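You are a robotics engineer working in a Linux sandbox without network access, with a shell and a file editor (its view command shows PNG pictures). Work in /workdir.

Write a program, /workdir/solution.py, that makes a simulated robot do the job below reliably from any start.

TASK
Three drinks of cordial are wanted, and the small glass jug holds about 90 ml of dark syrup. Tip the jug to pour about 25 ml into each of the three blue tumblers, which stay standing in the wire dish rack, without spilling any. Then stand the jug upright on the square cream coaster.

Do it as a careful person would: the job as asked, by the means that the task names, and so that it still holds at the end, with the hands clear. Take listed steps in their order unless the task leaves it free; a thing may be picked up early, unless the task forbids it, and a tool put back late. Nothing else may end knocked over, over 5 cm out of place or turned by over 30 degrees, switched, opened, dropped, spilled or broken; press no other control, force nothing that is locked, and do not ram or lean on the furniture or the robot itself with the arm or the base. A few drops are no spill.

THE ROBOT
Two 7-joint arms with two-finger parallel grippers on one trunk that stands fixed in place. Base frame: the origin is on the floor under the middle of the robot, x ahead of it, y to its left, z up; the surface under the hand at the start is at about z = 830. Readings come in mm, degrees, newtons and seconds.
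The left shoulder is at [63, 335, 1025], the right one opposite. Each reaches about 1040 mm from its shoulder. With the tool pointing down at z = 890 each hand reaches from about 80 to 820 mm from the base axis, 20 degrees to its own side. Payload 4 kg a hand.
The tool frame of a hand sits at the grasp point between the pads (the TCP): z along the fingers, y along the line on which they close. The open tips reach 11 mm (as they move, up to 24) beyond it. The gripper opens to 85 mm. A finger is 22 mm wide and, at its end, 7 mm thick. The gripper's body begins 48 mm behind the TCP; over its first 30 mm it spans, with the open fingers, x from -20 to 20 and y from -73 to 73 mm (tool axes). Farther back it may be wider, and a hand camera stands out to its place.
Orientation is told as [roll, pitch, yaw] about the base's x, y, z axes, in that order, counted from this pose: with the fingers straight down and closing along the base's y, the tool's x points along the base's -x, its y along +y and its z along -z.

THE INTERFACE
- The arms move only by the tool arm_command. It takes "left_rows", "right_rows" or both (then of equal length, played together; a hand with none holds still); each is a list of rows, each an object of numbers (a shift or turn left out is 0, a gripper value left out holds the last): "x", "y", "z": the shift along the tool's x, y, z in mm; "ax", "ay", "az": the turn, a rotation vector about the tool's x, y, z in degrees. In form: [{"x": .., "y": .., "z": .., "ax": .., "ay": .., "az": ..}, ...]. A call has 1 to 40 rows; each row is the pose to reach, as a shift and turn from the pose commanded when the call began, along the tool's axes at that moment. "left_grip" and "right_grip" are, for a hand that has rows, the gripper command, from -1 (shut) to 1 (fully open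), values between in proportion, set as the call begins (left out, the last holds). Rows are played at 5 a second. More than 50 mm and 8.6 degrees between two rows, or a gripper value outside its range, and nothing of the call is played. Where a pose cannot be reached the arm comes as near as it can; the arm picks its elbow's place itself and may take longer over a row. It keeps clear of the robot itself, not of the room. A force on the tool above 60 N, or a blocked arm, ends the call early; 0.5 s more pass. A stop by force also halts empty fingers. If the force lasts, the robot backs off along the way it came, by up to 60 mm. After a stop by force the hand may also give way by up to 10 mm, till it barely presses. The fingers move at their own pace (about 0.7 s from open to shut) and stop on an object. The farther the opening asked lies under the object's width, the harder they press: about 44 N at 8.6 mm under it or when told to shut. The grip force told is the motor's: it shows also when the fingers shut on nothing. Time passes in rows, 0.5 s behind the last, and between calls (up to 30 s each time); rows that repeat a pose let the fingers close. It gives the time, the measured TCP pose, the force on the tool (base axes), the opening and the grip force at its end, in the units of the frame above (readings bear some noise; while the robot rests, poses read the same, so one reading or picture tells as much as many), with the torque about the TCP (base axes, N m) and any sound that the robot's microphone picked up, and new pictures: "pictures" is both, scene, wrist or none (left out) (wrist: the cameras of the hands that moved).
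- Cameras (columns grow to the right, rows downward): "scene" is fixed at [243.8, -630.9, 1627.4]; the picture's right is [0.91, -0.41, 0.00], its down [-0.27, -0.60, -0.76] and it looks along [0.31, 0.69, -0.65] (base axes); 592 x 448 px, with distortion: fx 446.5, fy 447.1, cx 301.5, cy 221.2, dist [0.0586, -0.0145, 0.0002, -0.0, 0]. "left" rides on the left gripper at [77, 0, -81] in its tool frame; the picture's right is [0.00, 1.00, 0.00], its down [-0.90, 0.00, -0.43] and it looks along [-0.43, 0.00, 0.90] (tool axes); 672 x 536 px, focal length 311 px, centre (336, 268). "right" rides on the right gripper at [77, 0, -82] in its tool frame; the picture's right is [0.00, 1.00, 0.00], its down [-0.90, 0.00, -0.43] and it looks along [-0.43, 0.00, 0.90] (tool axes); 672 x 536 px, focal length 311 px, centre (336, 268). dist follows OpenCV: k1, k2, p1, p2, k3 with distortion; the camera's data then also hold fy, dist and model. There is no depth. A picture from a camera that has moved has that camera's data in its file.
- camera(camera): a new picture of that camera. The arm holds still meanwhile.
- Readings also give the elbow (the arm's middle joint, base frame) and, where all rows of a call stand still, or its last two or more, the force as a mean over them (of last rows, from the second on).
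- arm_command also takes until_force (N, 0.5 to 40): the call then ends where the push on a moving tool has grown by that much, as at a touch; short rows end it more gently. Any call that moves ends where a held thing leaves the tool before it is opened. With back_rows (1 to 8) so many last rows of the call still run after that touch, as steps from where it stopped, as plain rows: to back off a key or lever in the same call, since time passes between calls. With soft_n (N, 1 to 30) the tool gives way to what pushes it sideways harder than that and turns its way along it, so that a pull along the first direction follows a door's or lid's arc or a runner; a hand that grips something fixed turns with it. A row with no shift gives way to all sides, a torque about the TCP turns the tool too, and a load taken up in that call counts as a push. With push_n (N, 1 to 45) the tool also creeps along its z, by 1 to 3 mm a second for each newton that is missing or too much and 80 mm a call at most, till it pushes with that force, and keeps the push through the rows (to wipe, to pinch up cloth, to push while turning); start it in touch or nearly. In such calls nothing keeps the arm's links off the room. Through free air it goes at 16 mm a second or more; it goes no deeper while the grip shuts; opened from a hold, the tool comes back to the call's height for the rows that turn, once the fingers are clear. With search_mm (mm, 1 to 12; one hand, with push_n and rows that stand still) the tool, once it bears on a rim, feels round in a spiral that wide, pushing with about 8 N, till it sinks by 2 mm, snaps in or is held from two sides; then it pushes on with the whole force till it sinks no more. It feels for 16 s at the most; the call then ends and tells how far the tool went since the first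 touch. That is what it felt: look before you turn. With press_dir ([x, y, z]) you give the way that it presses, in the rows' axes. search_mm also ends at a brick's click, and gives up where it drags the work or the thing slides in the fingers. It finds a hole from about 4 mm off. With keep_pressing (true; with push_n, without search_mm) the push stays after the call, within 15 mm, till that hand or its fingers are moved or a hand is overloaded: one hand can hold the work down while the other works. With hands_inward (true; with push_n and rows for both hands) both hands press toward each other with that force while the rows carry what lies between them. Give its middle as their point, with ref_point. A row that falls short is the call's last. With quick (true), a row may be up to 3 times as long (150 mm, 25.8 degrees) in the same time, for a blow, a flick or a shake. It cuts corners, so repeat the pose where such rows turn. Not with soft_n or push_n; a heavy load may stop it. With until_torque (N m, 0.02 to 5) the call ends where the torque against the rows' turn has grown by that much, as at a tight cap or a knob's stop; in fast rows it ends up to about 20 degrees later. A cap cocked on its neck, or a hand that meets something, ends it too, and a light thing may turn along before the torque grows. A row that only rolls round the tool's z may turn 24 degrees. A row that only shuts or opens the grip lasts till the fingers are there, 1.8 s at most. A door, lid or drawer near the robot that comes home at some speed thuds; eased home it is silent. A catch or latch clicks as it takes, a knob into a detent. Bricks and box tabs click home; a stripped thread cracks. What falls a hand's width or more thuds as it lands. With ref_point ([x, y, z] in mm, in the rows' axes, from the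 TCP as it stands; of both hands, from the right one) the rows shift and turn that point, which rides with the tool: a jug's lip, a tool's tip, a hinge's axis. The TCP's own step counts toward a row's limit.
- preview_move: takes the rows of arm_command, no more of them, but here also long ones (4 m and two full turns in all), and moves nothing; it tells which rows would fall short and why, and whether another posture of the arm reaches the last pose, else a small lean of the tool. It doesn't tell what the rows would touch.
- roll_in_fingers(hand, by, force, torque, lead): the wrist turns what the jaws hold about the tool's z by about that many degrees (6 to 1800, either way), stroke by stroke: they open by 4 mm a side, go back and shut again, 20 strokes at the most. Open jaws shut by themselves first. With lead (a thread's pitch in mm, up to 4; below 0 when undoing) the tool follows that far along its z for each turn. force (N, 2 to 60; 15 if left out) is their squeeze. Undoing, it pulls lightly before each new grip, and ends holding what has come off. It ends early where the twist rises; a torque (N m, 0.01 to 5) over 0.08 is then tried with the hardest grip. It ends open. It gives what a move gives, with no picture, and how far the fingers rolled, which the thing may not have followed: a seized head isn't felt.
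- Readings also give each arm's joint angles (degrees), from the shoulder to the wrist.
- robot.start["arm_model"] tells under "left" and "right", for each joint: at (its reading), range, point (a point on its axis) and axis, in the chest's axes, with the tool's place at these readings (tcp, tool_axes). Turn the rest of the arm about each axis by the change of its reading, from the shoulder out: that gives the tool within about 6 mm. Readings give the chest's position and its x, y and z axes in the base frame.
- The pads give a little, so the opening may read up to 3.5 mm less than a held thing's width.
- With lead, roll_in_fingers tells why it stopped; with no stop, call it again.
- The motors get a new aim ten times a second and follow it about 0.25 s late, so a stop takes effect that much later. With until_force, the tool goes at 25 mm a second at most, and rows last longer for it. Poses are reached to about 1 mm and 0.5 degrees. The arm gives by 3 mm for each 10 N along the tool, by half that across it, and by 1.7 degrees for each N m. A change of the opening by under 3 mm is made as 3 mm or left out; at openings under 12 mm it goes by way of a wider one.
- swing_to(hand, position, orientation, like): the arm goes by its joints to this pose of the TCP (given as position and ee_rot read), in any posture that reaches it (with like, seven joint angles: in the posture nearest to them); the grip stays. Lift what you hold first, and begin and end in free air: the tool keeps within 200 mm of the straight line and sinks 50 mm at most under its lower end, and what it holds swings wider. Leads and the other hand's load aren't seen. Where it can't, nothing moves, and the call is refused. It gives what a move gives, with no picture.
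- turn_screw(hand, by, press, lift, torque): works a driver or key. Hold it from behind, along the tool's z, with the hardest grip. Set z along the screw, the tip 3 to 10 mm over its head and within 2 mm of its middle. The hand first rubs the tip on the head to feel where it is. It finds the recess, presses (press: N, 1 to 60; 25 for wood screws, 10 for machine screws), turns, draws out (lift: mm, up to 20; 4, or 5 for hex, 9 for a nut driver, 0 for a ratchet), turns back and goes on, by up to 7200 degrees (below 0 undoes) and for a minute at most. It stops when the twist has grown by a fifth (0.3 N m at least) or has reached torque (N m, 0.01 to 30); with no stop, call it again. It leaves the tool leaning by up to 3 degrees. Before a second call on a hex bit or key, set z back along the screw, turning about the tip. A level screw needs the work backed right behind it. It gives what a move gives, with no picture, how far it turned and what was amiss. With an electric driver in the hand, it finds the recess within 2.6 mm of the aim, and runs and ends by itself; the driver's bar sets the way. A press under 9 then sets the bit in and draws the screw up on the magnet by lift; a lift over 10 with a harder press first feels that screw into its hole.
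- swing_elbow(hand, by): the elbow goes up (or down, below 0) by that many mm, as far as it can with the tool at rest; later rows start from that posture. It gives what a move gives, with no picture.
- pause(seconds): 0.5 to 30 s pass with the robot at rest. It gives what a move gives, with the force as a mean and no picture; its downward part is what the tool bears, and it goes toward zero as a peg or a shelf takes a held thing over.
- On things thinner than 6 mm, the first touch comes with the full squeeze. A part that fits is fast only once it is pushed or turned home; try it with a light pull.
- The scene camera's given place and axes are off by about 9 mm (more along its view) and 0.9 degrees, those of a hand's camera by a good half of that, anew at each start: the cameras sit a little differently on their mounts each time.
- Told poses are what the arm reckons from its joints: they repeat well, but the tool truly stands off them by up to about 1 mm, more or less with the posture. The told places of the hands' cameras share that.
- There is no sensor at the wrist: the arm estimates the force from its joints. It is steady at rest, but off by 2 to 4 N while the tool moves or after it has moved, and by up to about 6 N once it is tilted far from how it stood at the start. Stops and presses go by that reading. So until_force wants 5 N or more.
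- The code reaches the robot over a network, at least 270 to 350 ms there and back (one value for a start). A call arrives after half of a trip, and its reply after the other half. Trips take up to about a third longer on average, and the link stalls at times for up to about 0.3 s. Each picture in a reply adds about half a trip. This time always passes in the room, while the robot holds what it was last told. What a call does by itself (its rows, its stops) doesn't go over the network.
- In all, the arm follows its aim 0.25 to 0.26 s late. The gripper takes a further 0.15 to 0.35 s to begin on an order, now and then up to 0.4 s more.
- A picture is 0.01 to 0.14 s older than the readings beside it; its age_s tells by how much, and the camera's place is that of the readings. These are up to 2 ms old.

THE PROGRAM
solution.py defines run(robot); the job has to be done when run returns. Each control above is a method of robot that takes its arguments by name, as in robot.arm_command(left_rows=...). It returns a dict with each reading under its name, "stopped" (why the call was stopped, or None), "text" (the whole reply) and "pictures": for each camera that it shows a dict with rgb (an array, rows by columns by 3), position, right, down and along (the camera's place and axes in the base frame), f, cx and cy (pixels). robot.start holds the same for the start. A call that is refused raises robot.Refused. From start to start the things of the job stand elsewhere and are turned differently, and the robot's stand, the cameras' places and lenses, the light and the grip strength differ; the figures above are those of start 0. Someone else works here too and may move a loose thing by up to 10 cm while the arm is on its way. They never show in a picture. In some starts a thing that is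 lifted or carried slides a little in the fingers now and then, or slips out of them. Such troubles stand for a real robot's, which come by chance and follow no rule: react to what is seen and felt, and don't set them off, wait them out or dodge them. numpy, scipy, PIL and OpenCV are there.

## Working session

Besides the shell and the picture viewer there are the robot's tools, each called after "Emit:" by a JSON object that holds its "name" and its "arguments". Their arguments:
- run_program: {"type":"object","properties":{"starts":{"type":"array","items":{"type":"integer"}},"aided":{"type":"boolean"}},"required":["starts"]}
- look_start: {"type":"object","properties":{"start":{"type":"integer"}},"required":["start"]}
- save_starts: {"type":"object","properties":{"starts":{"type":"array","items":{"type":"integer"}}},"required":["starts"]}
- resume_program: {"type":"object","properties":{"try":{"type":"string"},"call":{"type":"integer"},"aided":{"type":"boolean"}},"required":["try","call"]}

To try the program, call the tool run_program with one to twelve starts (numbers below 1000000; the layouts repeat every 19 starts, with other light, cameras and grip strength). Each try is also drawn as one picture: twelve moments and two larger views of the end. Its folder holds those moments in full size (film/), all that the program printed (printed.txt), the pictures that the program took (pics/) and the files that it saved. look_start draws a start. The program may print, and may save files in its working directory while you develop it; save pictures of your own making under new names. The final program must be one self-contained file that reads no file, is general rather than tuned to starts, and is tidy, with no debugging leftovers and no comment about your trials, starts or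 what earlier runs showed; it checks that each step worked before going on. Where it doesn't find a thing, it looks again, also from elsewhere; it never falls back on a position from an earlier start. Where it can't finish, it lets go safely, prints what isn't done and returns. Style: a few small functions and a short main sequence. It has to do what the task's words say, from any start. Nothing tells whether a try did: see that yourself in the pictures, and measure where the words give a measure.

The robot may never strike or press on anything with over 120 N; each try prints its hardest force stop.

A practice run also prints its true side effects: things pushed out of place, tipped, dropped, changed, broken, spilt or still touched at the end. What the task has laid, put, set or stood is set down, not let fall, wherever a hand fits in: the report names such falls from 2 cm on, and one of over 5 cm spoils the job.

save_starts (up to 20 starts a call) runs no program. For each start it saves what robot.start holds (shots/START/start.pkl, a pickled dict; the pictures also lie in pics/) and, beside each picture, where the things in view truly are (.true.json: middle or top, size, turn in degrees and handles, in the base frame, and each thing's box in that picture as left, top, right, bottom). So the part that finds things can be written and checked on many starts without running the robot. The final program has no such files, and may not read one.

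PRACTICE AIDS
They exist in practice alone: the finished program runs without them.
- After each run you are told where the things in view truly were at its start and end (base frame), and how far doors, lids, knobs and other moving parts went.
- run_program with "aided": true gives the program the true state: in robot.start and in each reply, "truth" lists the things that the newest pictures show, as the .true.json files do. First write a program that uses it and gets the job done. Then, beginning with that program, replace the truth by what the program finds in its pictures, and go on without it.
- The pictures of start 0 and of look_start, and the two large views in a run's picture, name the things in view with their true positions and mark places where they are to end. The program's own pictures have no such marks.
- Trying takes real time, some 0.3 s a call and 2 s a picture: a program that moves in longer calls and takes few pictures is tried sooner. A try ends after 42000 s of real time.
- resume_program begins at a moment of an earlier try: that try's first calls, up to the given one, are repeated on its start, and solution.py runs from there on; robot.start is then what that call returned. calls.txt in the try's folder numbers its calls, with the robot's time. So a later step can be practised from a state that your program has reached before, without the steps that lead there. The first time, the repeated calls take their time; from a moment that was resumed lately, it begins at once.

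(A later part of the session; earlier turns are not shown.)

View /workdir/pics/m_scene_0.png

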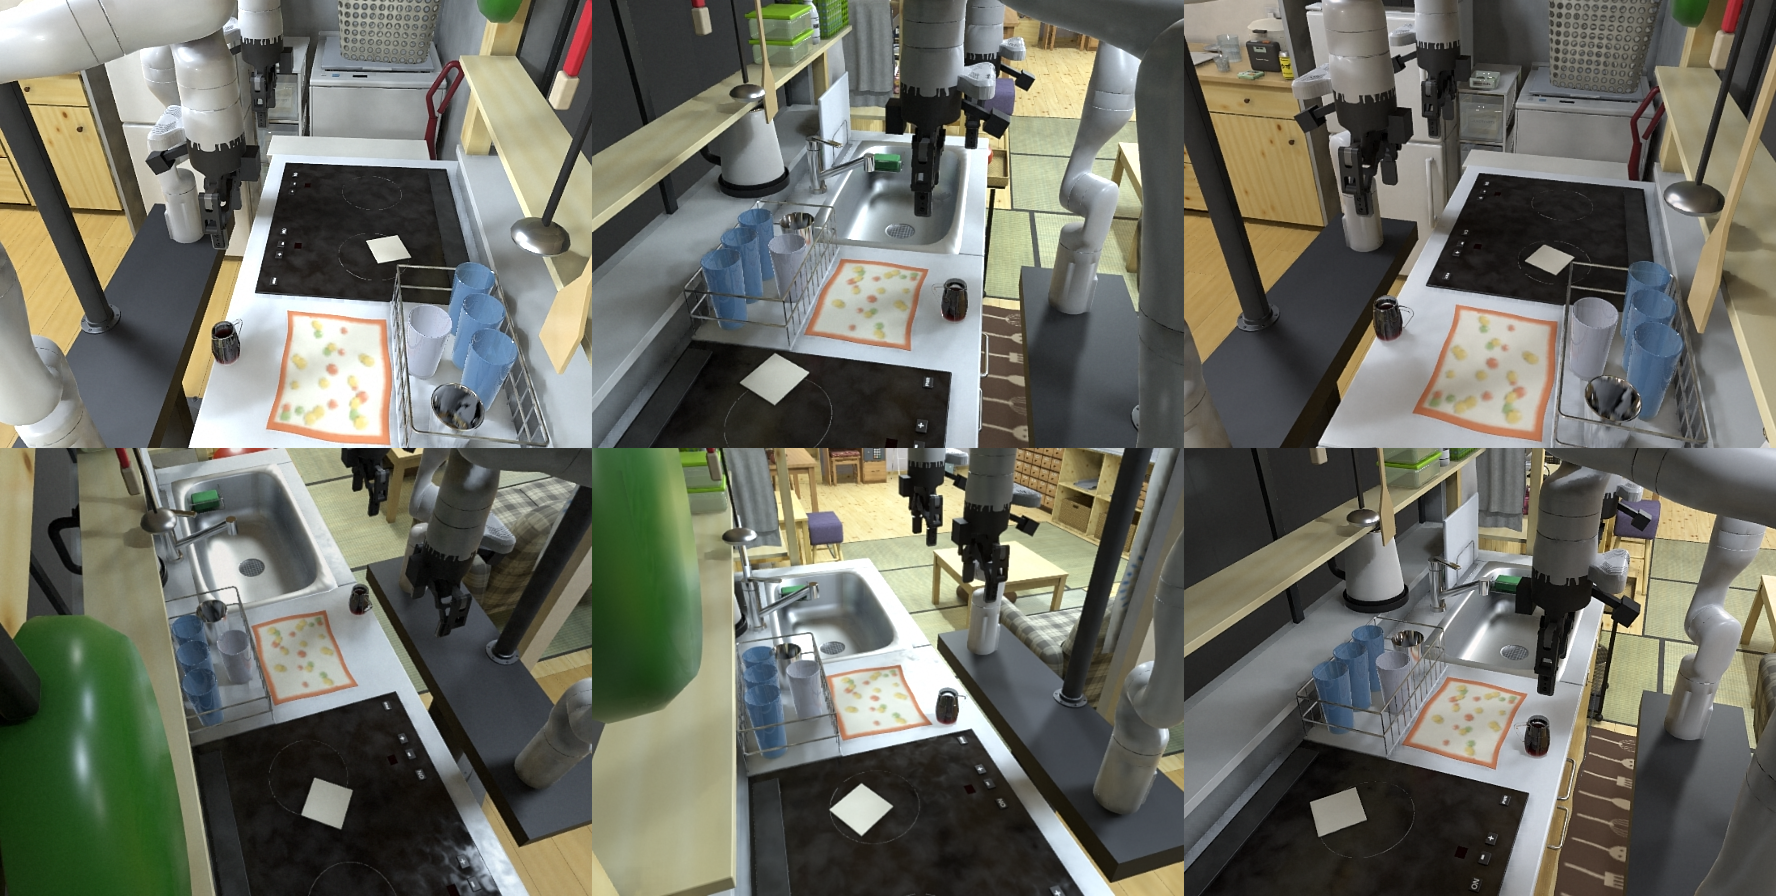

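View /workdir/pics/m_right_0.png

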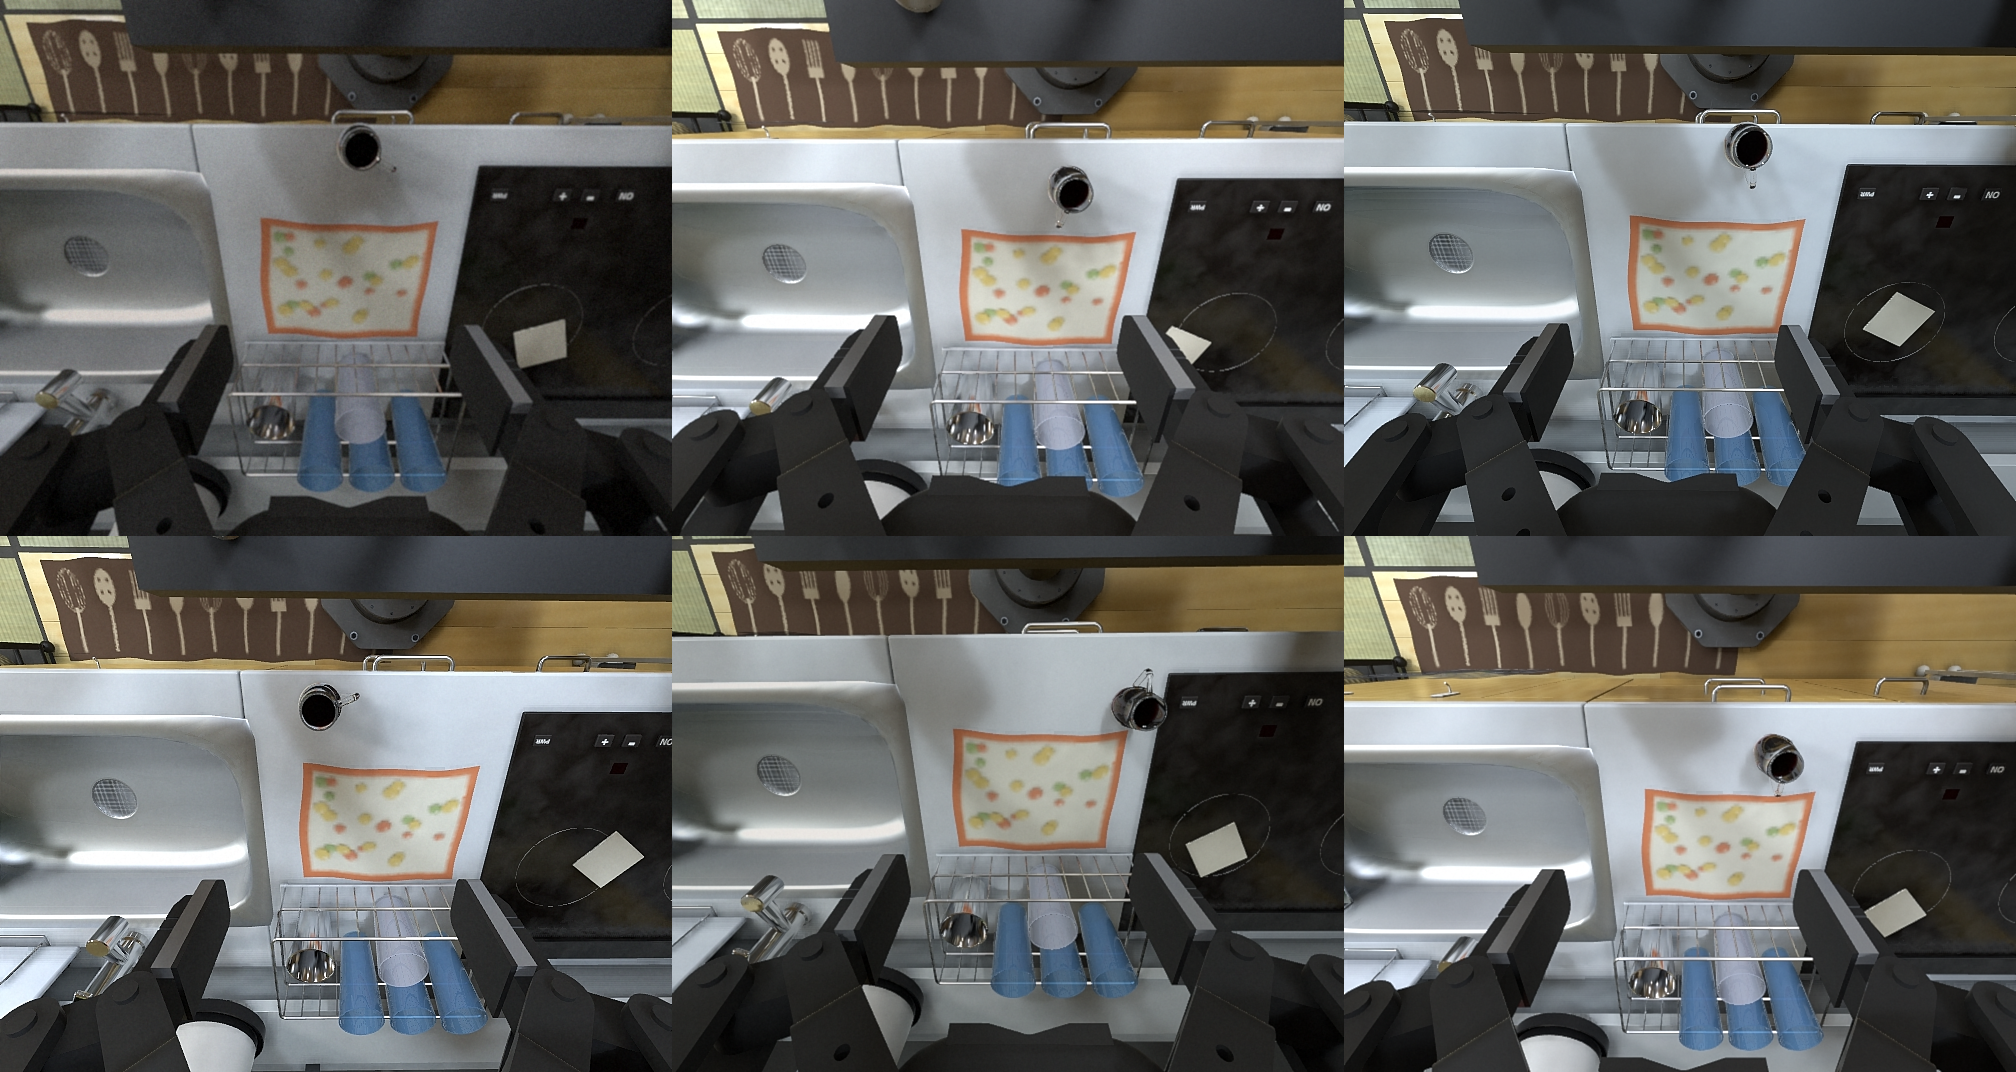

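```bash
mkdir -p /workdir/dev; cd /workdir; cat > dev/base.py <<'E'
import numpy as np, cv2, pickle
from scipy.spatial.transform import Rotation as Rot, Slerp
R0=np.diag([-1.,1.,-1.])
def rot(axis,deg): return Rot.from_euler(axis,deg,degrees=True).as_matrix()
def rpy2R(r): return Rot.from_euler('xyz',r,degrees=True).as_matrix()@R0
def R2rpy(R): return Rot.from_matrix(R@R0).as_euler('xyz',degrees=True)
def brief(r,h):
    return {k.replace(h+'_',''):v for k,v in r.items() if k.startswith(h) or k in('clock','stopped')}
class Arm:
    def __init__(s,robot,h):
        s.robot=robot; s.h=h; s.sync(robot.start)
    def sync(s,r):
        s.p=np.array(r[s.h+'_position'],float); s.R=rpy2R(r[s.h+'_ee_rot']); s.last=r
    def rows(s,poses):
        out=[]
        for p,R in poses:
            d=s.R.T@(p-s.p); a=Rot.from_matrix(s.R.T@R).as_rotvec(degrees=True)
            out.append(dict(zip(['x','y','z','ax','ay','az'],map(float,[*d,*a]))))
        return out
    def line(s,p,R,mm=40,deg=8,start=None):
        p0,Ra=start or (s.p,s.R)
        p=np.array(p,float); w=Rot.from_matrix(Ra.T@R).as_rotvec()
        n=int(max(1,np.ceil(np.linalg.norm(p-p0)/mm),np.ceil(np.degrees(np.linalg.norm(w))/deg)))
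        return [(p0+(p-p0)*k/n,Ra@Rot.from_rotvec(w*k/n).as_matrix()) for k in range(1,n+1)]
    def play(s,poses,grip=None,pictures=None,**kw):
        for i in range(0,len(poses),40):
            part=poses[i:i+40]; a=dict(kw); a[s.h+'_rows']=s.rows(part)
            if grip is not None: a[s.h+'_grip']=grip
            if pictures and i+40>=len(poses): a['pictures']=pictures
            r=s.robot.arm_command(**a); s.last=r
            s.p,s.R=part[-1]
            if r['stopped']:
                s.sync(r); print('STOP',r['text']); return r
        e=np.linalg.norm(np.array(r[s.h+'_position'])-s.p); ea=np.degrees(Rot.from_matrix(s.R.T@rpy2R(r[s.h+'_ee_rot'])).magnitude())
        print(s.h,'err %.1f %.1f'%(e,ea),brief(r,s.h))
        if e>5 or ea>3: print(r['text'])
        return r
    def go(s,p,R,mm=40,deg=8,**kw): return s.play(s.line(p,R,mm,deg),**kw)
def truth(r,name): return [t for t in r['truth'] if t['name']==name]
E
cat > dev/e1.py <<'E'
def run(robot):
    print(robot.start['truth'])
    A=Arm(robot,'right'); L=Arm(robot,'left')
    j=truth(robot.start,'syrup jug')[0]; c=np.array(j['centre'])
    T=np.mean([t['centre'] for t in truth(robot.start,'plastic tumbler')],0)
    r=A.go([c[0]+77,c[1],960],R0,pictures='wrist'); print(r['text'])
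    r=A.go([c[0]+30,c[1],945],R0,pictures='wrist')
    r=A.go([c[0],c[1],945],R0,pictures='wrist')
    for yaw,lean in [(45,30),(90,45),(110,55)]:
        R=rot('z',yaw)@rot('y',-lean)@R0
        r=A.go(c+[0,0,20]-R[:,2]*70,R,pictures='wrist')
    A.go([c[0]+50,c[1],1100],R0)
    R=rot('y',-45)@R0
    A.go([T[0]-180,T[1],1100],R,pictures='both')
    R=rot('y',-70)@R0
    A.go([T[0]-180,T[1],1100],R,pictures='both')
    A.go([T[0]-250,T[1]-100,1100],rot('z',0)@R0,pictures='both')
E
cat dev/base.py dev/e1.py > solution.py
```

```text
(no output)
```

Emit:
{"name": "run_program", "arguments": {"starts": [0], "aided": true}}

```text
start 0: the program ran to its end; ended at 26 s after 10 calls; force stops 0; side effects: none; picture: runs/002_start0/film.png
truly, at the start (base frame, mm): syrup jug middle [380.0, -215.0, 870.0], turned 119.0 degrees; plastic tumbler middle [808.0, 20.0, 913.0], turned 0.0 degrees; plastic tumbler middle [808.0, -60.0, 913.0], turned 0.0 degrees; plastic tumbler middle [808.0, -140.0, 913.0], turned 0.0 degrees; pulp coaster middle [689.0, 324.0, 837.0], turned -172.0 degrees; induction hob power button middle [405.0, 115.0, 838.0], slid to -0.0 (shut 0.0, open 2.0); induction hob right up button middle [405.0, 205.0, 838.0], slid to -0.0 (shut 0.0, open 2.0); induction hob right down button middle [405.0, 245.0, 838.0], slid to -0.0 (shut 0.0, open 2.0); induction hob right zone button middle [405.0, 295.0, 838.0], slid to -0.0 (shut 0.0, open 2.0); dish cloth middle [554.0, -102.0, 831.0], its own corners [[445.0, 37.0, 831.0], [441.0, -230.0, 831.0], [655.0, -237.0, 831.0], [659.0, 30.0, 832.0]], 100% lying open
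truly, at the end (base frame, mm): syrup jug middle [380.0, -215.0, 870.0], turned 119.0 degrees; plastic tumbler middle [808.0, 20.0, 913.0], turned 0.0 degrees; plastic tumbler middle [808.0, -60.0, 913.0], turned 0.0 degrees; plastic tumbler middle [808.0, -140.0, 913.0], turned 0.0 degrees; pulp coaster middle [689.0, 324.0, 837.0], turned -172.0 degrees; chopstick pot middle [718.0, -80.0, 903.0], turned 0.0 degrees; dish cloth middle [554.0, -102.0, 831.0], its own corners [[445.0, 37.0, 831.0], [441.0, -230.0, 831.0], [655.0, -237.0, 831.0], [659.0, 30.0, 832.0]], 100% lying open; steel cup middle [748.0, -220.0, 888.0], turned 0.0 degrees; skimmer middle [798.0, -170.0, 1369.0], turned -90.0 degrees; wooden spatula middle [802.0, -279.0, 1331.0], turned -90.0 degrees; dish rack middle [768.0, -100.0, 892.0], turned -90.0 degrees; induction hob power button middle [405.0, 115.0, 838.0], slid to -0.0 (shut 0.0, open 2.0); induction hob right up button middle [405.0, 205.0, 838.0], slid to -0.0 (shut 0.0, open 2.0); induction hob right down button middle [405.0, 245.0, 838.0], slid to -0.0 (shut 0.0, open 2.0); induction hob right zone button middle [405.0, 295.0, 838.0], slid to -0.0 (shut 0.0, open 2.0); chopstick drawer middle [491.0, -60.0, 710.0], slid to 0.0 (shut 0.0, open 351.0)
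truly, parts that move: induction hob power button slides from 0 (shut) to 2 (open) mm: -0 at the start, -0 to -0 on the way, -0 at the end; induction hob right up button slides from 0 (shut) to 2 (open) mm: -0 at the start, -0 to -0 on the way, -0 at the end; induction hob right down button slides from 0 (shut) to 2 (open) mm: -0 at the start, -0 to -0 on the way, -0 at the end; induction hob right zone button slides from 0 (shut) to 2 (open) mm: -0 at the start, -0 to -0 on the way, -0 at the end; chopstick drawer slides from 0 (shut) to 351 (open) mm: 0 at the start, 0 to 0 on the way, 0 at the end
0.1
left_joint angles: [29.7, 4.2, -2.8, 74.1, 0.2, 101.6, 147.5]
left_elbow: [89.1, 319.0, 1444.1]
right_position: [379.3, -266.7, 948.4]
right_ee_rot: [-0.7, -42.5, 82.5]
right_ft_force: [0.1, 0.3, 0.5]
right_ft_torque: [0.02, 0.18, -0.17]
right_opening: 85.3
right_finger_force: 0.0
right_joint angles: [-39.0, 109.5, -158.9, 123.8, 66.2, 114.3, 175.9]
right_elbow: [358.0, -593.9, 886.0]
right hand out of reach, approached as far as the arm can: row 1 (row 1: joint 6, 7 at its end (1 is at the shoulder); short by 5.0 mm and 5.0 degrees)
right joints allow a turn about the tool's z of: [360.0, 0.0]
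the right upper arm leant on something, up to 39 N
chest position: [0.0, 0.3, 1024.9]
chest axes: [[1.0, 0.0001, 0.0], [-0.0001, 1.0, -0.0001], [0.0, 0.0001, 1.0]]
hardest press of base, trunk or arm so far: 39 N
stops so far: 2
stopped in row 2 (right hand): the arm was blocked (upper arm on something outside); the commanded pose is now the measured one
right err 1.7 0.4 {'stopped': None, 'clock': 17.2, 'position': [429.4, -216.0, 1098.8], 'ee_rot': [0.2, -0.2, -0.3], 'ft_force': [-0.1, -0.4, 0.0], 'ft_torque': [0.09, -0.04, -0.24], 'opening': 85.3, 'finger_force': 0.1, 'joint angles': [-31.5, 44.8, -104.1, 84.3, 44.9, 103.7, 115.1], 'elbow': [302.0, -493.8, 1328.1], "right joints allow a turn about the tool's z of": [330.0, -70.0]}
right err 2.8 0.3 {'stopped': None, 'clock': 19.6, 'position': [628.1, -62.6, 1099.1], 'ee_rot': [-0.1, -45.0, -0.2], 'ft_force': [-0.9, -1.0, 2.3], 'ft_torque': [0.05, 0.11, -0.15], 'opening': 85.3, 'finger_force': 0.0, 'joint angles': [-5.5, 43.2, -81.4, 87.5, 87.5, 77.9, 96.6], 'elbow': [341.2, -367.9, 1336.1], "right joints allow a turn about the tool's z of": [270.0, -70.0]}
right err 2.4 0.2 {'stopped': None, 'clock': 22.3, 'position': [627.7, -62.3, 1099.4], 'ee_rot': [-0.1, -70.0, -0.1], 'ft_force': [-0.3, 0.3, 1.0], 'ft_torque': [0.01, 0.33, -0.26], 'opening': 85.3, 'finger_force': 0.1, 'joint angles': [-0.7, 41.2, -70.5, 109.4, 117.0, 79.6, 64.7], 'elbow': [333.1, -343.0, 1345.0], "right joints allow a turn about the tool's z of": [270.0, -120.0]}
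right err 1.6 0.4 {'stopped': None, 'clock': 25.3, 'position': [557.9, -161.6, 1100.3], 'ee_rot': [0.1, -0.1, -0.4], 'ft_force': [1.5, 0.6, 0.7], 'ft_torque': [-0.09, 0.0, -0.02], 'opening': 85.3, 'finger_force': 0.0, 'joint angles': [-9.1, 49.6, -85.3, 54.5, 53.5, 108.9, 129.6], 'elbow': [371.1, -390.9, 1302.1], "right joints allow a turn about the tool's z of": [330.0, -50.0]}
```

```bash
cd /workdir; ls runs/002_start0 runs/002_start0/pics; cat runs/002_start0/calls.txt | cut -c1-200; cat runs/002_start0/printed.txt | cut -c1-600 | sed -n 2,70p
```

```text
runs/002_start0:
calls.txt
film
film.png
pics
printed.txt
solution.py

runs/002_start0/pics:
000_left.json
000_left.png
000_right.json
000_right.png
000_scene.json
000_scene.png
001_right.json
001_right.png
002_right.json
002_right.png
003_right.json
003_right.png
005_right.json
005_right.png
006_right.json
006_right.png
008_right.json
008_right.png
011_right.json
011_right.png
011_scene.json
011_scene.png
012_right.json
012_right.png
012_scene.json
012_scene.png
013_right.json
013_right.png
013_scene.json
013_scene.png
1 2.9 s arm_command
2 4.2 s arm_command
3 5.4 s arm_command
4 9.0 s arm_command
5 11.9 s arm_command
6 13.1 s arm_command
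7 17.2 s arm_command
8 19.6 s arm_command
9 22.3 s arm_command
10 25.3 s arm_command
right err 1.1 0.0 {'stopped': None, 'clock': 2.9, 'position': [457.8, -214.2, 960.0], 'ee_rot': [0.0, 0.0, 0.0], 'ft_force': [0.4, 0.7, 0.3], 'ft_torque': [0.02, 0.08, -0.08], 'opening': 85.3, 'finger_force': 0.1, 'joint angles': [17.9, 19.3, 2.4, 99.7, -0.9, 61.0, 164.9], 'elbow': [194.0, -292.1, 1422.1], "right joints allow a turn about the tool's z of": [360.0, -10.0]}
clock: 2.9
left_position: [345.2, 148.2, 1198.4]
left_ee_rot: [0.0, 0.0, -0.1]
left_ft_force: [0.0, 0.6, 0.1]
left_ft_torque: [-0.06, 0.01, 0.03]
left_opening: 85.3
left_finger_force: 0.1
left_joint angles: [29.8, 4.2, -2.9, 74.1, 0.2, 101.6, 147.5]
left_elbow: [89.0, 319.0, 1444.0]
right_position: [457.8, -214.2, 960.0]
right_ee_rot: [0.0, 0.0, 0.0]
right_ft_force: [0.4, 0.7, 0.3]
right_ft_torque: [0.02, 0.08, -0.08]
right_opening: 85.3
right_finger_force: 0.1
right_joint angles: [17.9, 19.3, 2.4, 99.7, -0.9, 61.0, 164.9]
right_elbow: [194.0, -292.1, 1422.1]
right joints allow a turn about the tool's z of: [360.0, -10.0]
chest position: [0.0, 0.2, 1024.9]
chest axes: [[1.0, 0.0, 0.0], [0.0, 1.0, 0.0], [0.0, 0.0, 1.0]]
right err 0.9 0.2 {'stopped': None, 'clock': 4.2, 'position': [410.8, -214.7, 944.7], 'ee_rot': [0.0, -0.2, 0.0], 'ft_force': [0.4, -0.7, 0.2], 'ft_torque': [0.09, 0.03, -0.17], 'opening': 85.3, 'finger_force': 0.2, 'joint angles': [20.7, 14.9, 3.3, 109.4, -1.0, 55.6, 163.1], 'elbow': [163.0, -296.9, 1430.9], "right joints allow a turn about the tool's z of": [360.0, -20.0]}
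right err 1.2 0.1 {'stopped': None, 'clock': 5.4, 'position': [380.4, -213.9, 944.7], 'ee_rot': [0.0, -0.1, 0.0], 'ft_force': [2.1, -0.1, 1.0], 'ft_torque': [0.1, 0.22, -0.12], 'opening': 85.3, 'finger_force': 0.0, 'joint angles': [21.8, 11.5, 2.4, 114.1, -0.6, 54.3, 161.0], 'elbow': [139.8, -304.0, 1437.1], "right joints allow a turn about the tool's z of": [360.0, -20.0]}
right err 1.2 0.4 {'stopped': None, 'clock': 9.0, 'position': [356.3, -239.3, 951.1], 'ee_rot': [-0.1, -30.4, 45.2], 'ft_force': [0.2, -0.3, 0.9], 'ft_torque': [-0.01, 0.08, -0.2], 'opening': 85.3, 'finger_force': 0.0, 'joint angles': [-84.1, 32.5, -106.5, 138.9, 40.3, 27.4, 175.6], 'elbow': [69.2, -550.8, 1382.9], "right joints allow a turn about the tool's z of": [360.0, -60.0]}
STOP clock: 11.9
left_position: [345.1, 148.7, 1198.4]
left_ee_rot: [0.0, 0.0, 0.0]
left_ft_force: [0.1, 0.4, 0.5]
left_ft_torque: [-0.09, 0.01, -0.01]
left_opening: 85.3
left_finger_force: 0.0
left_joint angles: [29.7, 4.2, -2.8, 74.2, 0.2, 101.6, 147.5]
left_elbow: [88.9, 320.0, 1444.2]
right_position: [377.3, -261.1, 943.4]
right_ee_rot: [0.7, -42.5, 81.1]
right_ft_force: [0.9, -0.8, 0.1]
right_ft_torque: [0.33, 0.11, -0.01]
right_opening: 85.3
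right_finger_force: 0.2
right_joint angles: [-40.6, 109.5, -155.7, 124.5, 66.6, 111.4, 175.9]
right_elbow: [349.9, -602.2, 886.9]
right hand out of reach, approached as far as the arm can: row 6 (row 6: joint 6, 7 at its end (1 is at the shoulder); short by 5.0 mm and 6.0 degrees)
right joints allow a turn about the tool's z of: [360.0, 0.0]
the right upper arm leant on something, up to 15 N
chest position: [0.0, 0.5, 1024.9]
chest axes: [[1.0, 0.0001, 0.0001], [-0.0001, 1.0, -0.0003], [-0.0001, 0.0003, 1.0]]
stops so far: 1
stopped in row 6 (right hand): the arm was blocked; the commanded pose is now the measured one
STOP clock: 13.1
left_position: [345.2, 148.5, 1198.2]
left_ee_rot: [0.0, 0.0, 0.0]
left_ft_force: [-0.4, 0.7, 0.9]
left_ft_torque: [-0.1, -0.06, 0.01]
left_opening: 85.3
left_finger_force: 0.1
left_joint angles: [29.7, 4.2, -2.8, 74.1, 0.2, 101.6, 147.5]
left_elbow: [89.1, 319.0, 1444.1]
right_position: [379.3, -266.7, 948.4]
right_ee_rot: [-0.7, -42.5, 82.5]
right_ft_force: [0.1, 0.3, 0.5]
right_ft_torque: [0.02, 0.18, -0.17]
right_opening: 85.3
right_finger_force: 0.0
right_joint angles: [-39.0, 109.5, -158.9, 123.8, 66.2, 114.3, 175.9]
right_elbow: [358.0, -593.9, 886.0]
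right hand out of reach, approached as far as the arm can: row 1 (row 1: joint 6, 7 at its end (1 is at the shoulder); short by 5.0 mm and 5.0 degrees)
right joints allow a turn about the tool's z of: [360.0, 0.0]
the right upper arm leant on something, up to 39 N
chest position: [0.0, 0.3, 1024.9]
```

View /workdir/runs/002_start0/film.png

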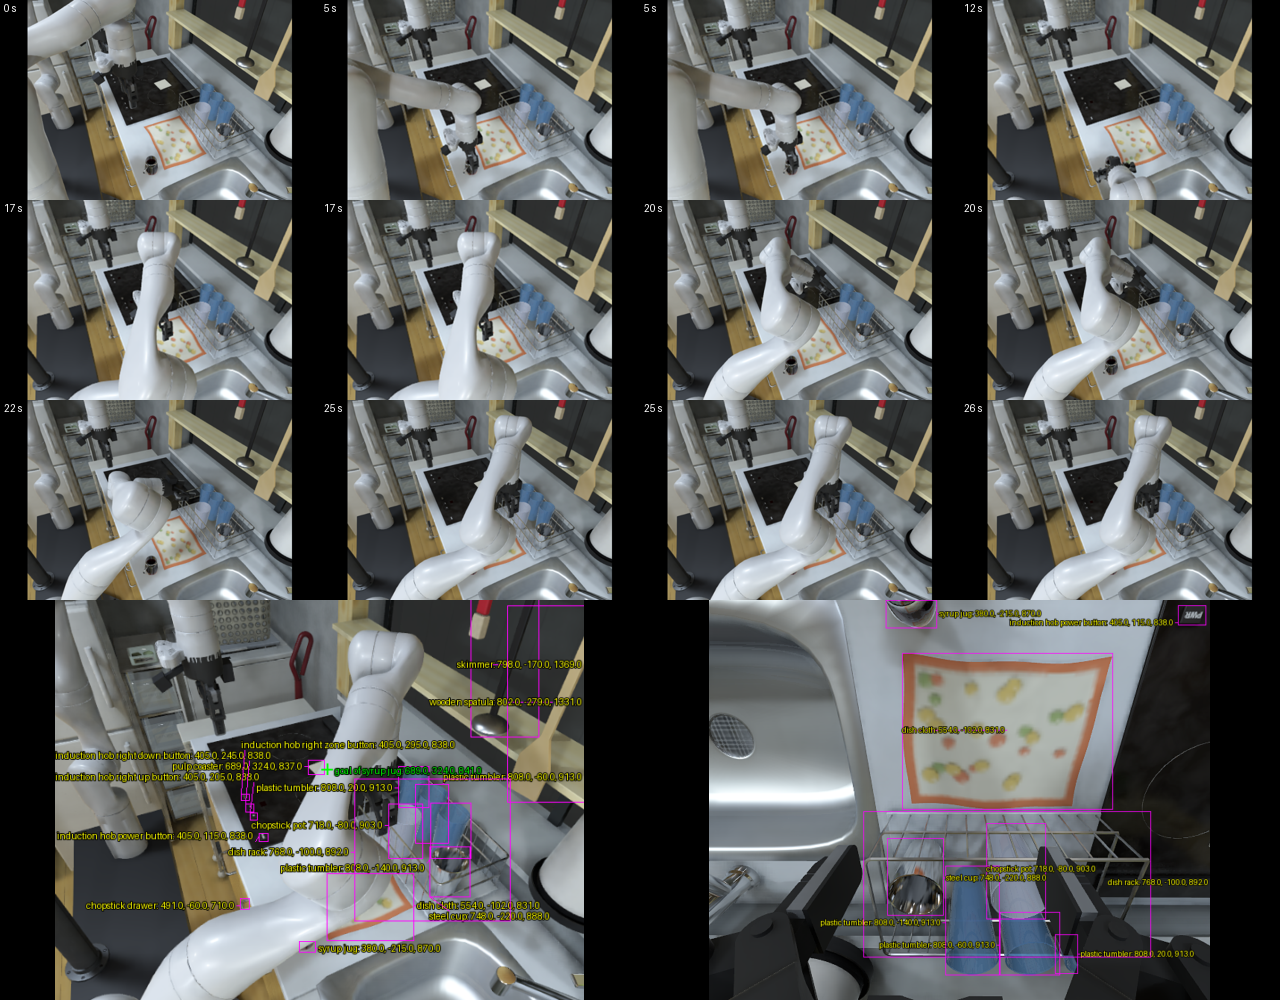

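```bash
cd /workdir; cat > dev/mont.py <<'E'
import sys
from PIL import Image
# usage: mont.py out cols scale crop(l,t,r,b or -) files...
out,cols,sc,crop=sys.argv[1],int(sys.argv[2]),float(sys.argv[3]),sys.argv[4]
ims=[Image.open(f).convert('RGB') for f in sys.argv[5:]]
if crop!='-': ims=[i.crop(tuple(map(int,crop.split(',')))) for i in ims]
ims=[i.resize((int(i.width*sc),int(i.height*sc)),Image.LANCZOS) for i in ims]
w=max(i.width for i in ims);h=max(i.height for i in ims)
M=Image.new('RGB',(w*cols,h*((len(ims)+cols-1)//cols)))
for k,i in enumerate(ims): M.paste(i,((k%cols)*w,(k//cols)*h))
M.save(out)
E
cd runs/002_start0/pics; python3 ../../../dev/mont.py /workdir/pics/a.png 3 2 186,100,486,400 001_right.png 002_right.png 003_right.png 005_right.png 006_right.png 008_right.png;  python3 ../../../dev/mont.py /workdir/pics/b.png 2 1 - 011_right.png 012_right.png
```

```text
(no output)
```

View /workdir/pics/a.png

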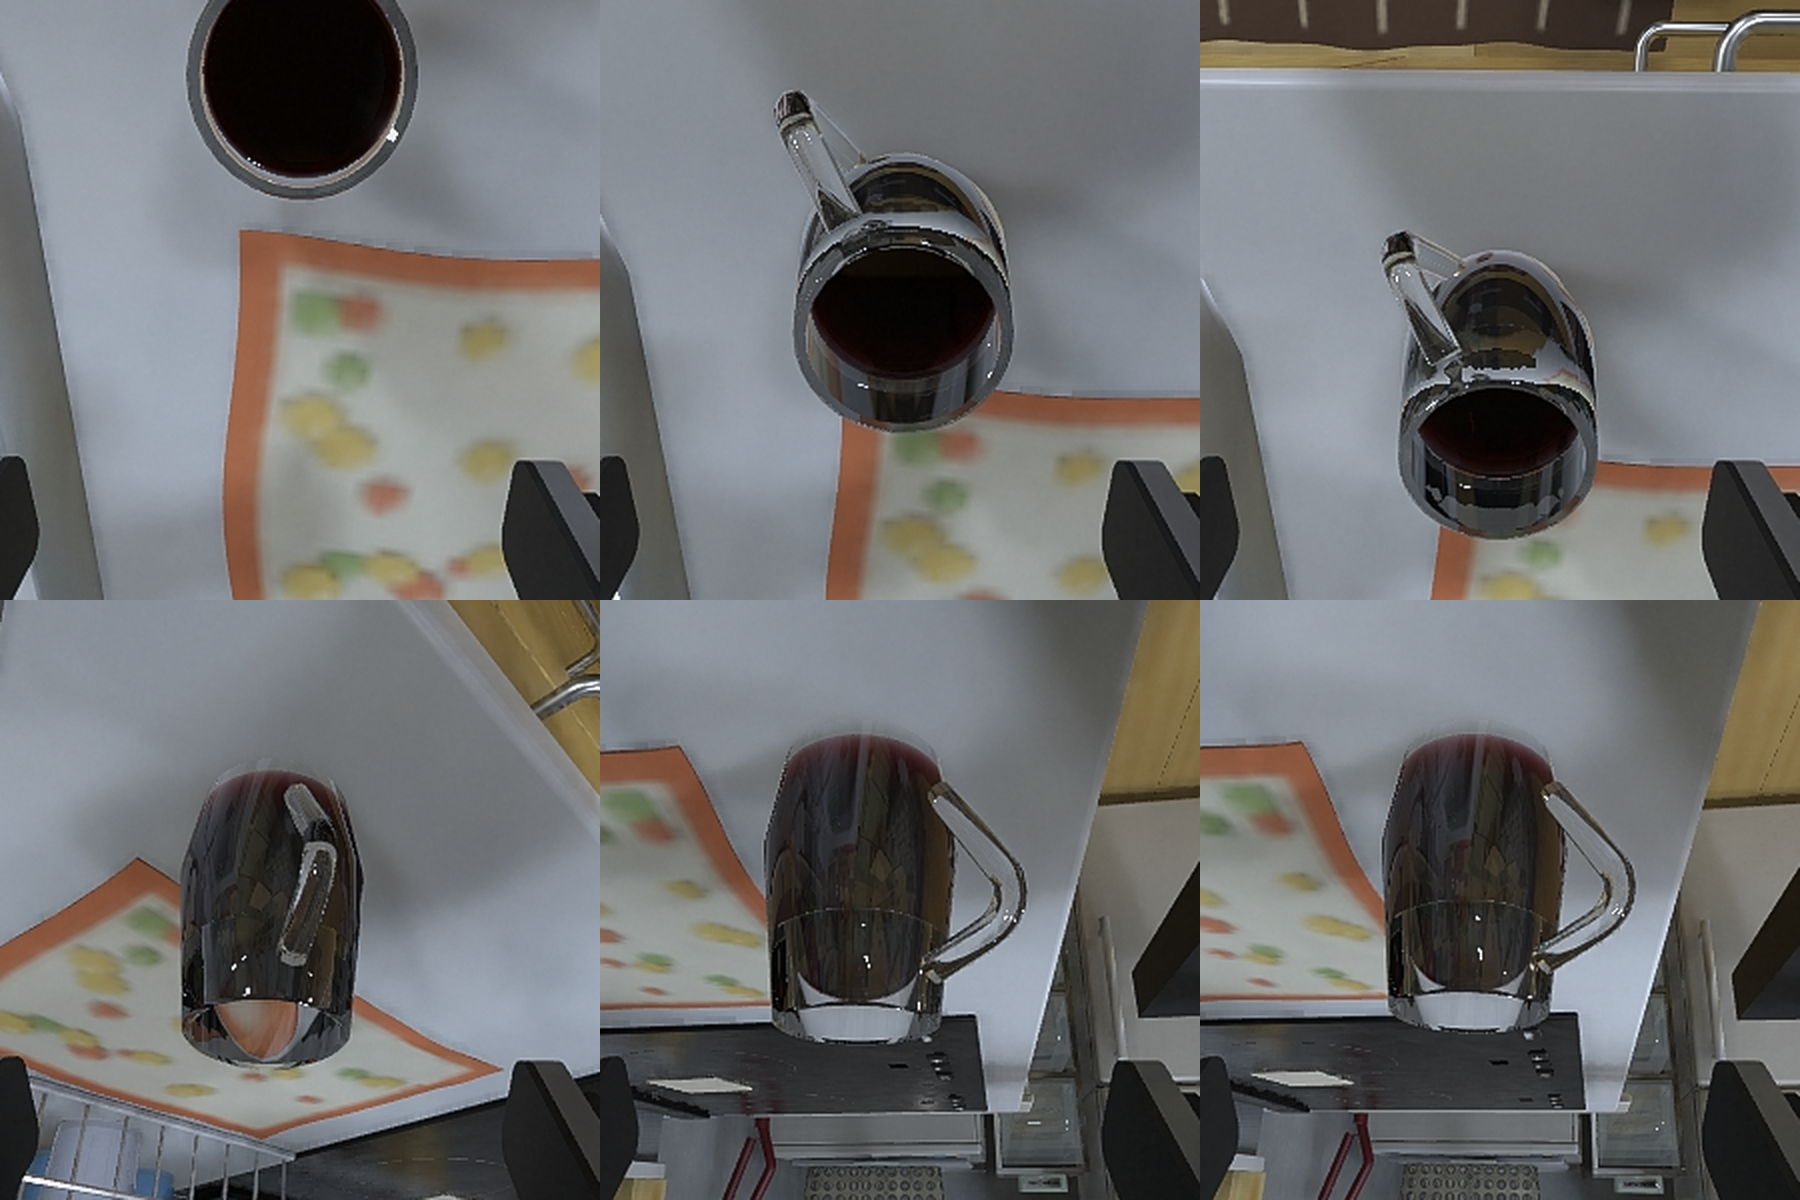

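View /workdir/pics/b.png

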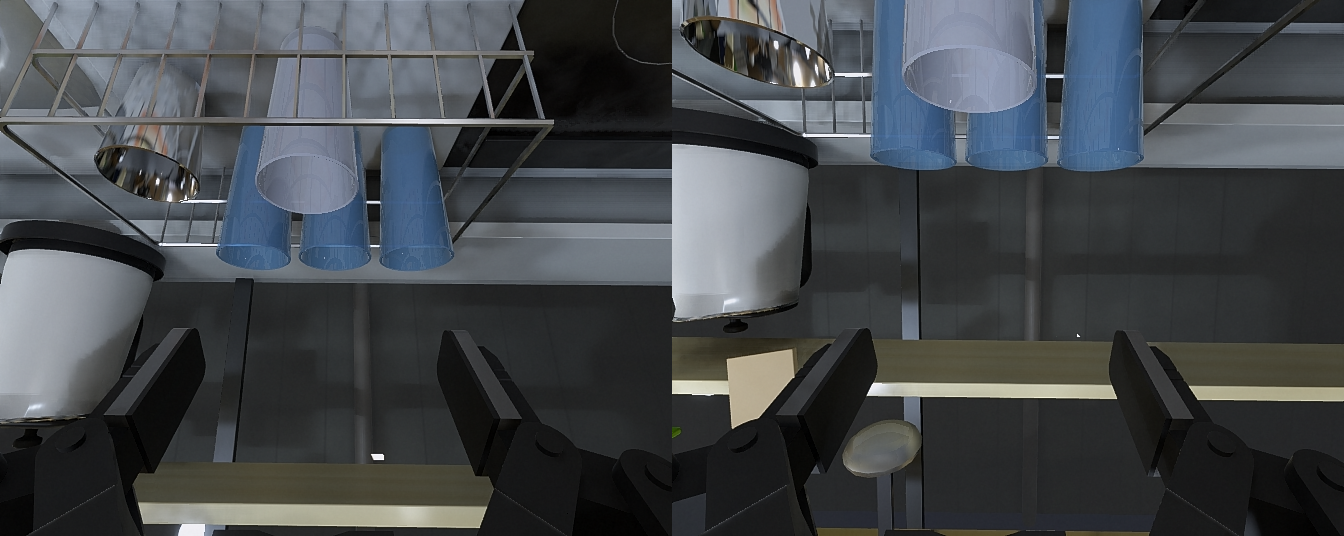

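```bash
cd /workdir; cat > dev/cam.py <<'E'
import json,numpy as np,cv2
def load(path):
    path=path.replace('.png','')
    c=json.load(open(path+'.json')); c={k:(np.array(v,float) if isinstance(v,list) else v) for k,v in c.items()}
    c['rgb']=cv2.imread(path+'.png')[:,:,::-1].copy(); return c
def ray(c,u,v): return c['along']+c['right']*(u-c['cx'])/c['f']+c['down']*(v-c['cy'])/c['f']
def proj(c,P):
    d=np.asarray(P,float)-c['position']; z=d@c['along']
    return np.stack([c['cx']+c['f']*(d@c['right'])/z,c['cy']+c['f']*(d@c['down'])/z],-1)
def onz(c,u,v,z):
    d=ray(c,u,v); return c['position']+d*(z-c['position'][2])/d[2]
def tri(obs):
    A=np.zeros((3,3));b=np.zeros(3)
    for c,u,v in obs:
        d=ray(c,u,v);d/=np.linalg.norm(d);M=np.eye(3)-np.outer(d,d);A+=M;b+=M@c['position']
    return np.linalg.solve(A,b)
E
cat > dev/e2.py <<'E'
def run(robot):
    A=Arm(robot,'right'); L=Arm(robot,'left')
    j=truth(robot.start,'syrup jug')[0]; c=np.array(j['centre'])
    T=np.mean([t['centre'] for t in truth(robot.start,'plastic tumbler')],0)
    # the right camera looks at the left gripper and the shelf
    A.go([420,-250,1150],R0)
    A.go([450,-130,1180],rot('z',60)@rot('y',-55)@R0,pictures='both')
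    A.go([450,-130,1260],rot('z',90)@rot('y',-65)@R0,pictures='both')
    A.go([500,-130,1120],rot('z',0)@rot('y',-65)@R0,pictures='both')
    A.go([500,-130,1300],rot('z',0)@rot('y',-65)@R0,pictures='both')
    A.go([400,-450,1200],R0)
    L.go([420,100,1150],rot('z',140)@R0,pictures='both')
    for lean in (20,50):
        L.go([600,30,1100],rot('z',-25)@rot('y',-lean)@rot('z',180)@R0,pictures='both')
    L.go([720,-20,1080],rot('z',-25)@rot('y',-50)@rot('z',180)@R0,pictures='both')
    L.go([740,-30,1060],rot('z',-25)@rot('y',-75)@rot('z',180)@R0,pictures='both')
    A.go([560,-330,1080],rot('z',50)@rot('y',-55)@R0,pictures='both')
E
cat dev/base.py dev/e2.py > solution.py
```

```text
(no output)
```

Emit:
{"name": "run_program", "arguments": {"starts": [0], "aided": true}}

```text
start 0: the program ran to its end; ended at 36 s after 12 calls; force stops 0; side effects: none; picture: runs/003_start0/film.png
truly, at the start (base frame, mm): syrup jug middle [380.0, -215.0, 870.0], turned 119.0 degrees; plastic tumbler middle [808.0, 20.0, 913.0], turned 0.0 degrees; plastic tumbler middle [808.0, -60.0, 913.0], turned 0.0 degrees; plastic tumbler middle [808.0, -140.0, 913.0], turned 0.0 degrees; pulp coaster middle [689.0, 324.0, 837.0], turned -172.0 degrees; induction hob power button middle [405.0, 115.0, 838.0], slid to -0.0 (shut 0.0, open 2.0); induction hob right up button middle [405.0, 205.0, 838.0], slid to -0.0 (shut 0.0, open 2.0); induction hob right down button middle [405.0, 245.0, 838.0], slid to -0.0 (shut 0.0, open 2.0); induction hob right zone button middle [405.0, 295.0, 838.0], slid to -0.0 (shut 0.0, open 2.0); dish cloth middle [554.0, -102.0, 831.0], its own corners [[445.0, 37.0, 831.0], [441.0, -230.0, 831.0], [655.0, -237.0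, 831.0], [659.0, 30.0, 832.0]], 100% lying open
truly, at the end (base frame, mm): syrup jug middle [380.0, -215.0, 870.0], turned 119.0 degrees; plastic tumbler middle [808.0, 20.0, 913.0], turned 0.0 degrees; plastic tumbler middle [808.0, -60.0, 913.0], turned 0.0 degrees; plastic tumbler middle [808.0, -140.0, 913.0], turned 0.0 degrees; pulp coaster middle [689.0, 324.0, 837.0], turned -172.0 degrees; chopstick pot middle [718.0, -80.0, 903.0], turned 0.0 degrees; dish rack middle [768.0, -100.0, 892.0], turned -90.0 degrees; steel cup middle [748.0, -220.0, 888.0], turned 0.0 degrees; skimmer middle [798.0, -170.0, 1369.0], turned -90.0 degrees; dish cloth middle [554.0, -102.0, 831.0], its own corners [[445.0, 37.0, 831.0], [441.0, -230.0, 831.0], [655.0, -237.0, 831.0], [659.0, 30.0, 832.0]], 100% lying open; wooden spatula middle [802.0, -279.0, 1331.0], turned -90.0 degrees; kitchen tap middle [800.0, -572.0, 986.0], turned to -0.0 degrees (shut 0.0, open 28.0); pot brush middle [810.0, -70.0, 1439.0], turned -90.0 degrees; kettle lid middle [927.0, -399.0, 1147.0], turned to -0.0 degrees (shut 0.0, open 82.0); kettle base middle [924.0, -400.0, 943.0], turned 0.0 degrees; kettle middle [955.0, -400.0, 1046.0], turned 0.0 degrees
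truly, parts that move: induction hob power button slides from 0 (shut) to 2 (open) mm: -0 at the start, -0 to -0 on the way, -0 at the end; induction hob right up button slides from 0 (shut) to 2 (open) mm: -0 at the start, -0 to -0 on the way, -0 at the end; induction hob right down button slides from 0 (shut) to 2 (open) mm: -0 at the start, -0 to -0 on the way, -0 at the end; induction hob right zone button slides from 0 (shut) to 2 (open) mm: -0 at the start, -0 to -0 on the way, -0 at the end; chopstick drawer slides from 0 (shut) to 351 (open) mm: 0 at the start, 0 to 0 on the way, 0 at the end; kettle lid turns from 0 (shut) to 82 (open) degrees: -0 at the start, -0 to -0 on the way, -0 at the end; kitchen tap turns from 0 (shut) to 28 (open) degrees: -0 at the start, -0 to -0 on the way, -0 at the end
, 0.1, 0.2], 'ft_torque': [-0.03, 0.16, 0.21], 'opening': 85.3, 'finger_force': 0.0, 'joint angles': [37.7, 28.2, 14.6, 63.2, -6.8, 69.5, 0.2], 'elbow': [222.0, 211.9, 1395.0], "left joints allow a turn about the tool's z of": [190.0, -200.0]}
left err 0.5 0.3 {'stopped': None, 'clock': 28.0, 'position': [600.2, 30.4, 1100.3], 'ee_rot': [-0.2, 50.0, 155.1], 'ft_force': [0.8, 0.3, 1.3], 'ft_torque': [0.01, 0.44, 0.24], 'opening': 85.3, 'finger_force': 0.0, 'joint angles': [45.8, 13.5, 17.8, 102.4, 1.1, 14.9, -6.4], 'elbow': [133.8, 262.3, 1434.1], "left joints allow a turn about the tool's z of": [240.0, -230.0]}
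left err 0.8 0.3 {'stopped': None, 'clock': 29.9, 'position': [720.8, -20.2, 1080.0], 'ee_rot': [0.1, 49.8, 155.3], 'ft_force': [1.1, -1.0, 1.3], 'ft_torque': [0.27, 0.29, 0.22], 'opening': 85.3, 'finger_force': 0.0, 'joint angles': [35.1, 30.9, 9.7, 79.1, -4.9, 20.6, -0.5], 'elbow': [241.1, 209.8, 1384.9], "left joints allow a turn about the tool's z of": [230.0, -220.0]}
left err 0.6 0.3 {'stopped': None, 'clock': 31.9, 'position': [740.2, -30.0, 1060.6], 'ee_rot': [-0.9, 74.9, 154.2], 'ft_force': [0.6, -0.2, 2.1], 'ft_torque': [0.22, 0.51, 0.39], 'opening': 85.3, 'finger_force': 0.0, 'joint angles': [33.2, 36.3, 5.4, 98.8, -6.0, -29.8, 1.3], 'elbow': [272.0, 198.0, 1363.9], "left joints allow a turn about the tool's z of": [350.0, -350.0]}
right err 8.8 1.7 {'stopped': None, 'clock': 35.1, 'position': [552.6, -334.0, 1077.3], 'ee_rot': [-0.2, -54.7, 48.5], 'ft_force': [0.0, 1.2, 0.2], 'ft_torque': [-0.13, 0.13, -0.28], 'opening': 85.3, 'finger_force': 0.1, 'joint angles': [-58.7, 90.6, -138.8, 106.6, 78.4, 81.9, 175.4], 'elbow': [264.9, -698.0, 1024.0], "right joints allow a turn about the tool's z of": [360.0, 0.0]}
clock: 35.1
left_position: [740.3, -29.9, 1059.8]
left_ee_rot: [-0.9, 74.8, 154.2]
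left_ft_force: [0.8, -0.7, 2.6]
left_ft_torque: [0.34, 0.59, 0.52]
left_opening: 85.3
left_finger_force: 0.0
left_joint angles: [33.2, 36.3, 5.4, 98.9, -6.0, -29.9, 1.3]
left_elbow: [272.1, 198.1, 1362.9]
right_position: [552.6, -334.0, 1077.3]
right_ee_rot: [-0.2, -54.7, 48.5]
right_ft_force: [0.0, 1.2, 0.2]
right_ft_torque: [-0.13, 0.13, -0.28]
right_opening: 85.3
right_finger_force: 0.1
right_joint angles: [-58.7, 90.6, -138.8, 106.6, 78.4, 81.9, 175.4]
right_elbow: [264.9, -698.0, 1024.0]
right joints allow a turn about the tool's z of: [360.0, 0.0]
chest position: [0.0, 0.2, 1024.9]
chest axes: [[1.0, 0.0, 0.0], [0.0, 1.0, 0.0], [0.0, 0.0, 1.0]]
```

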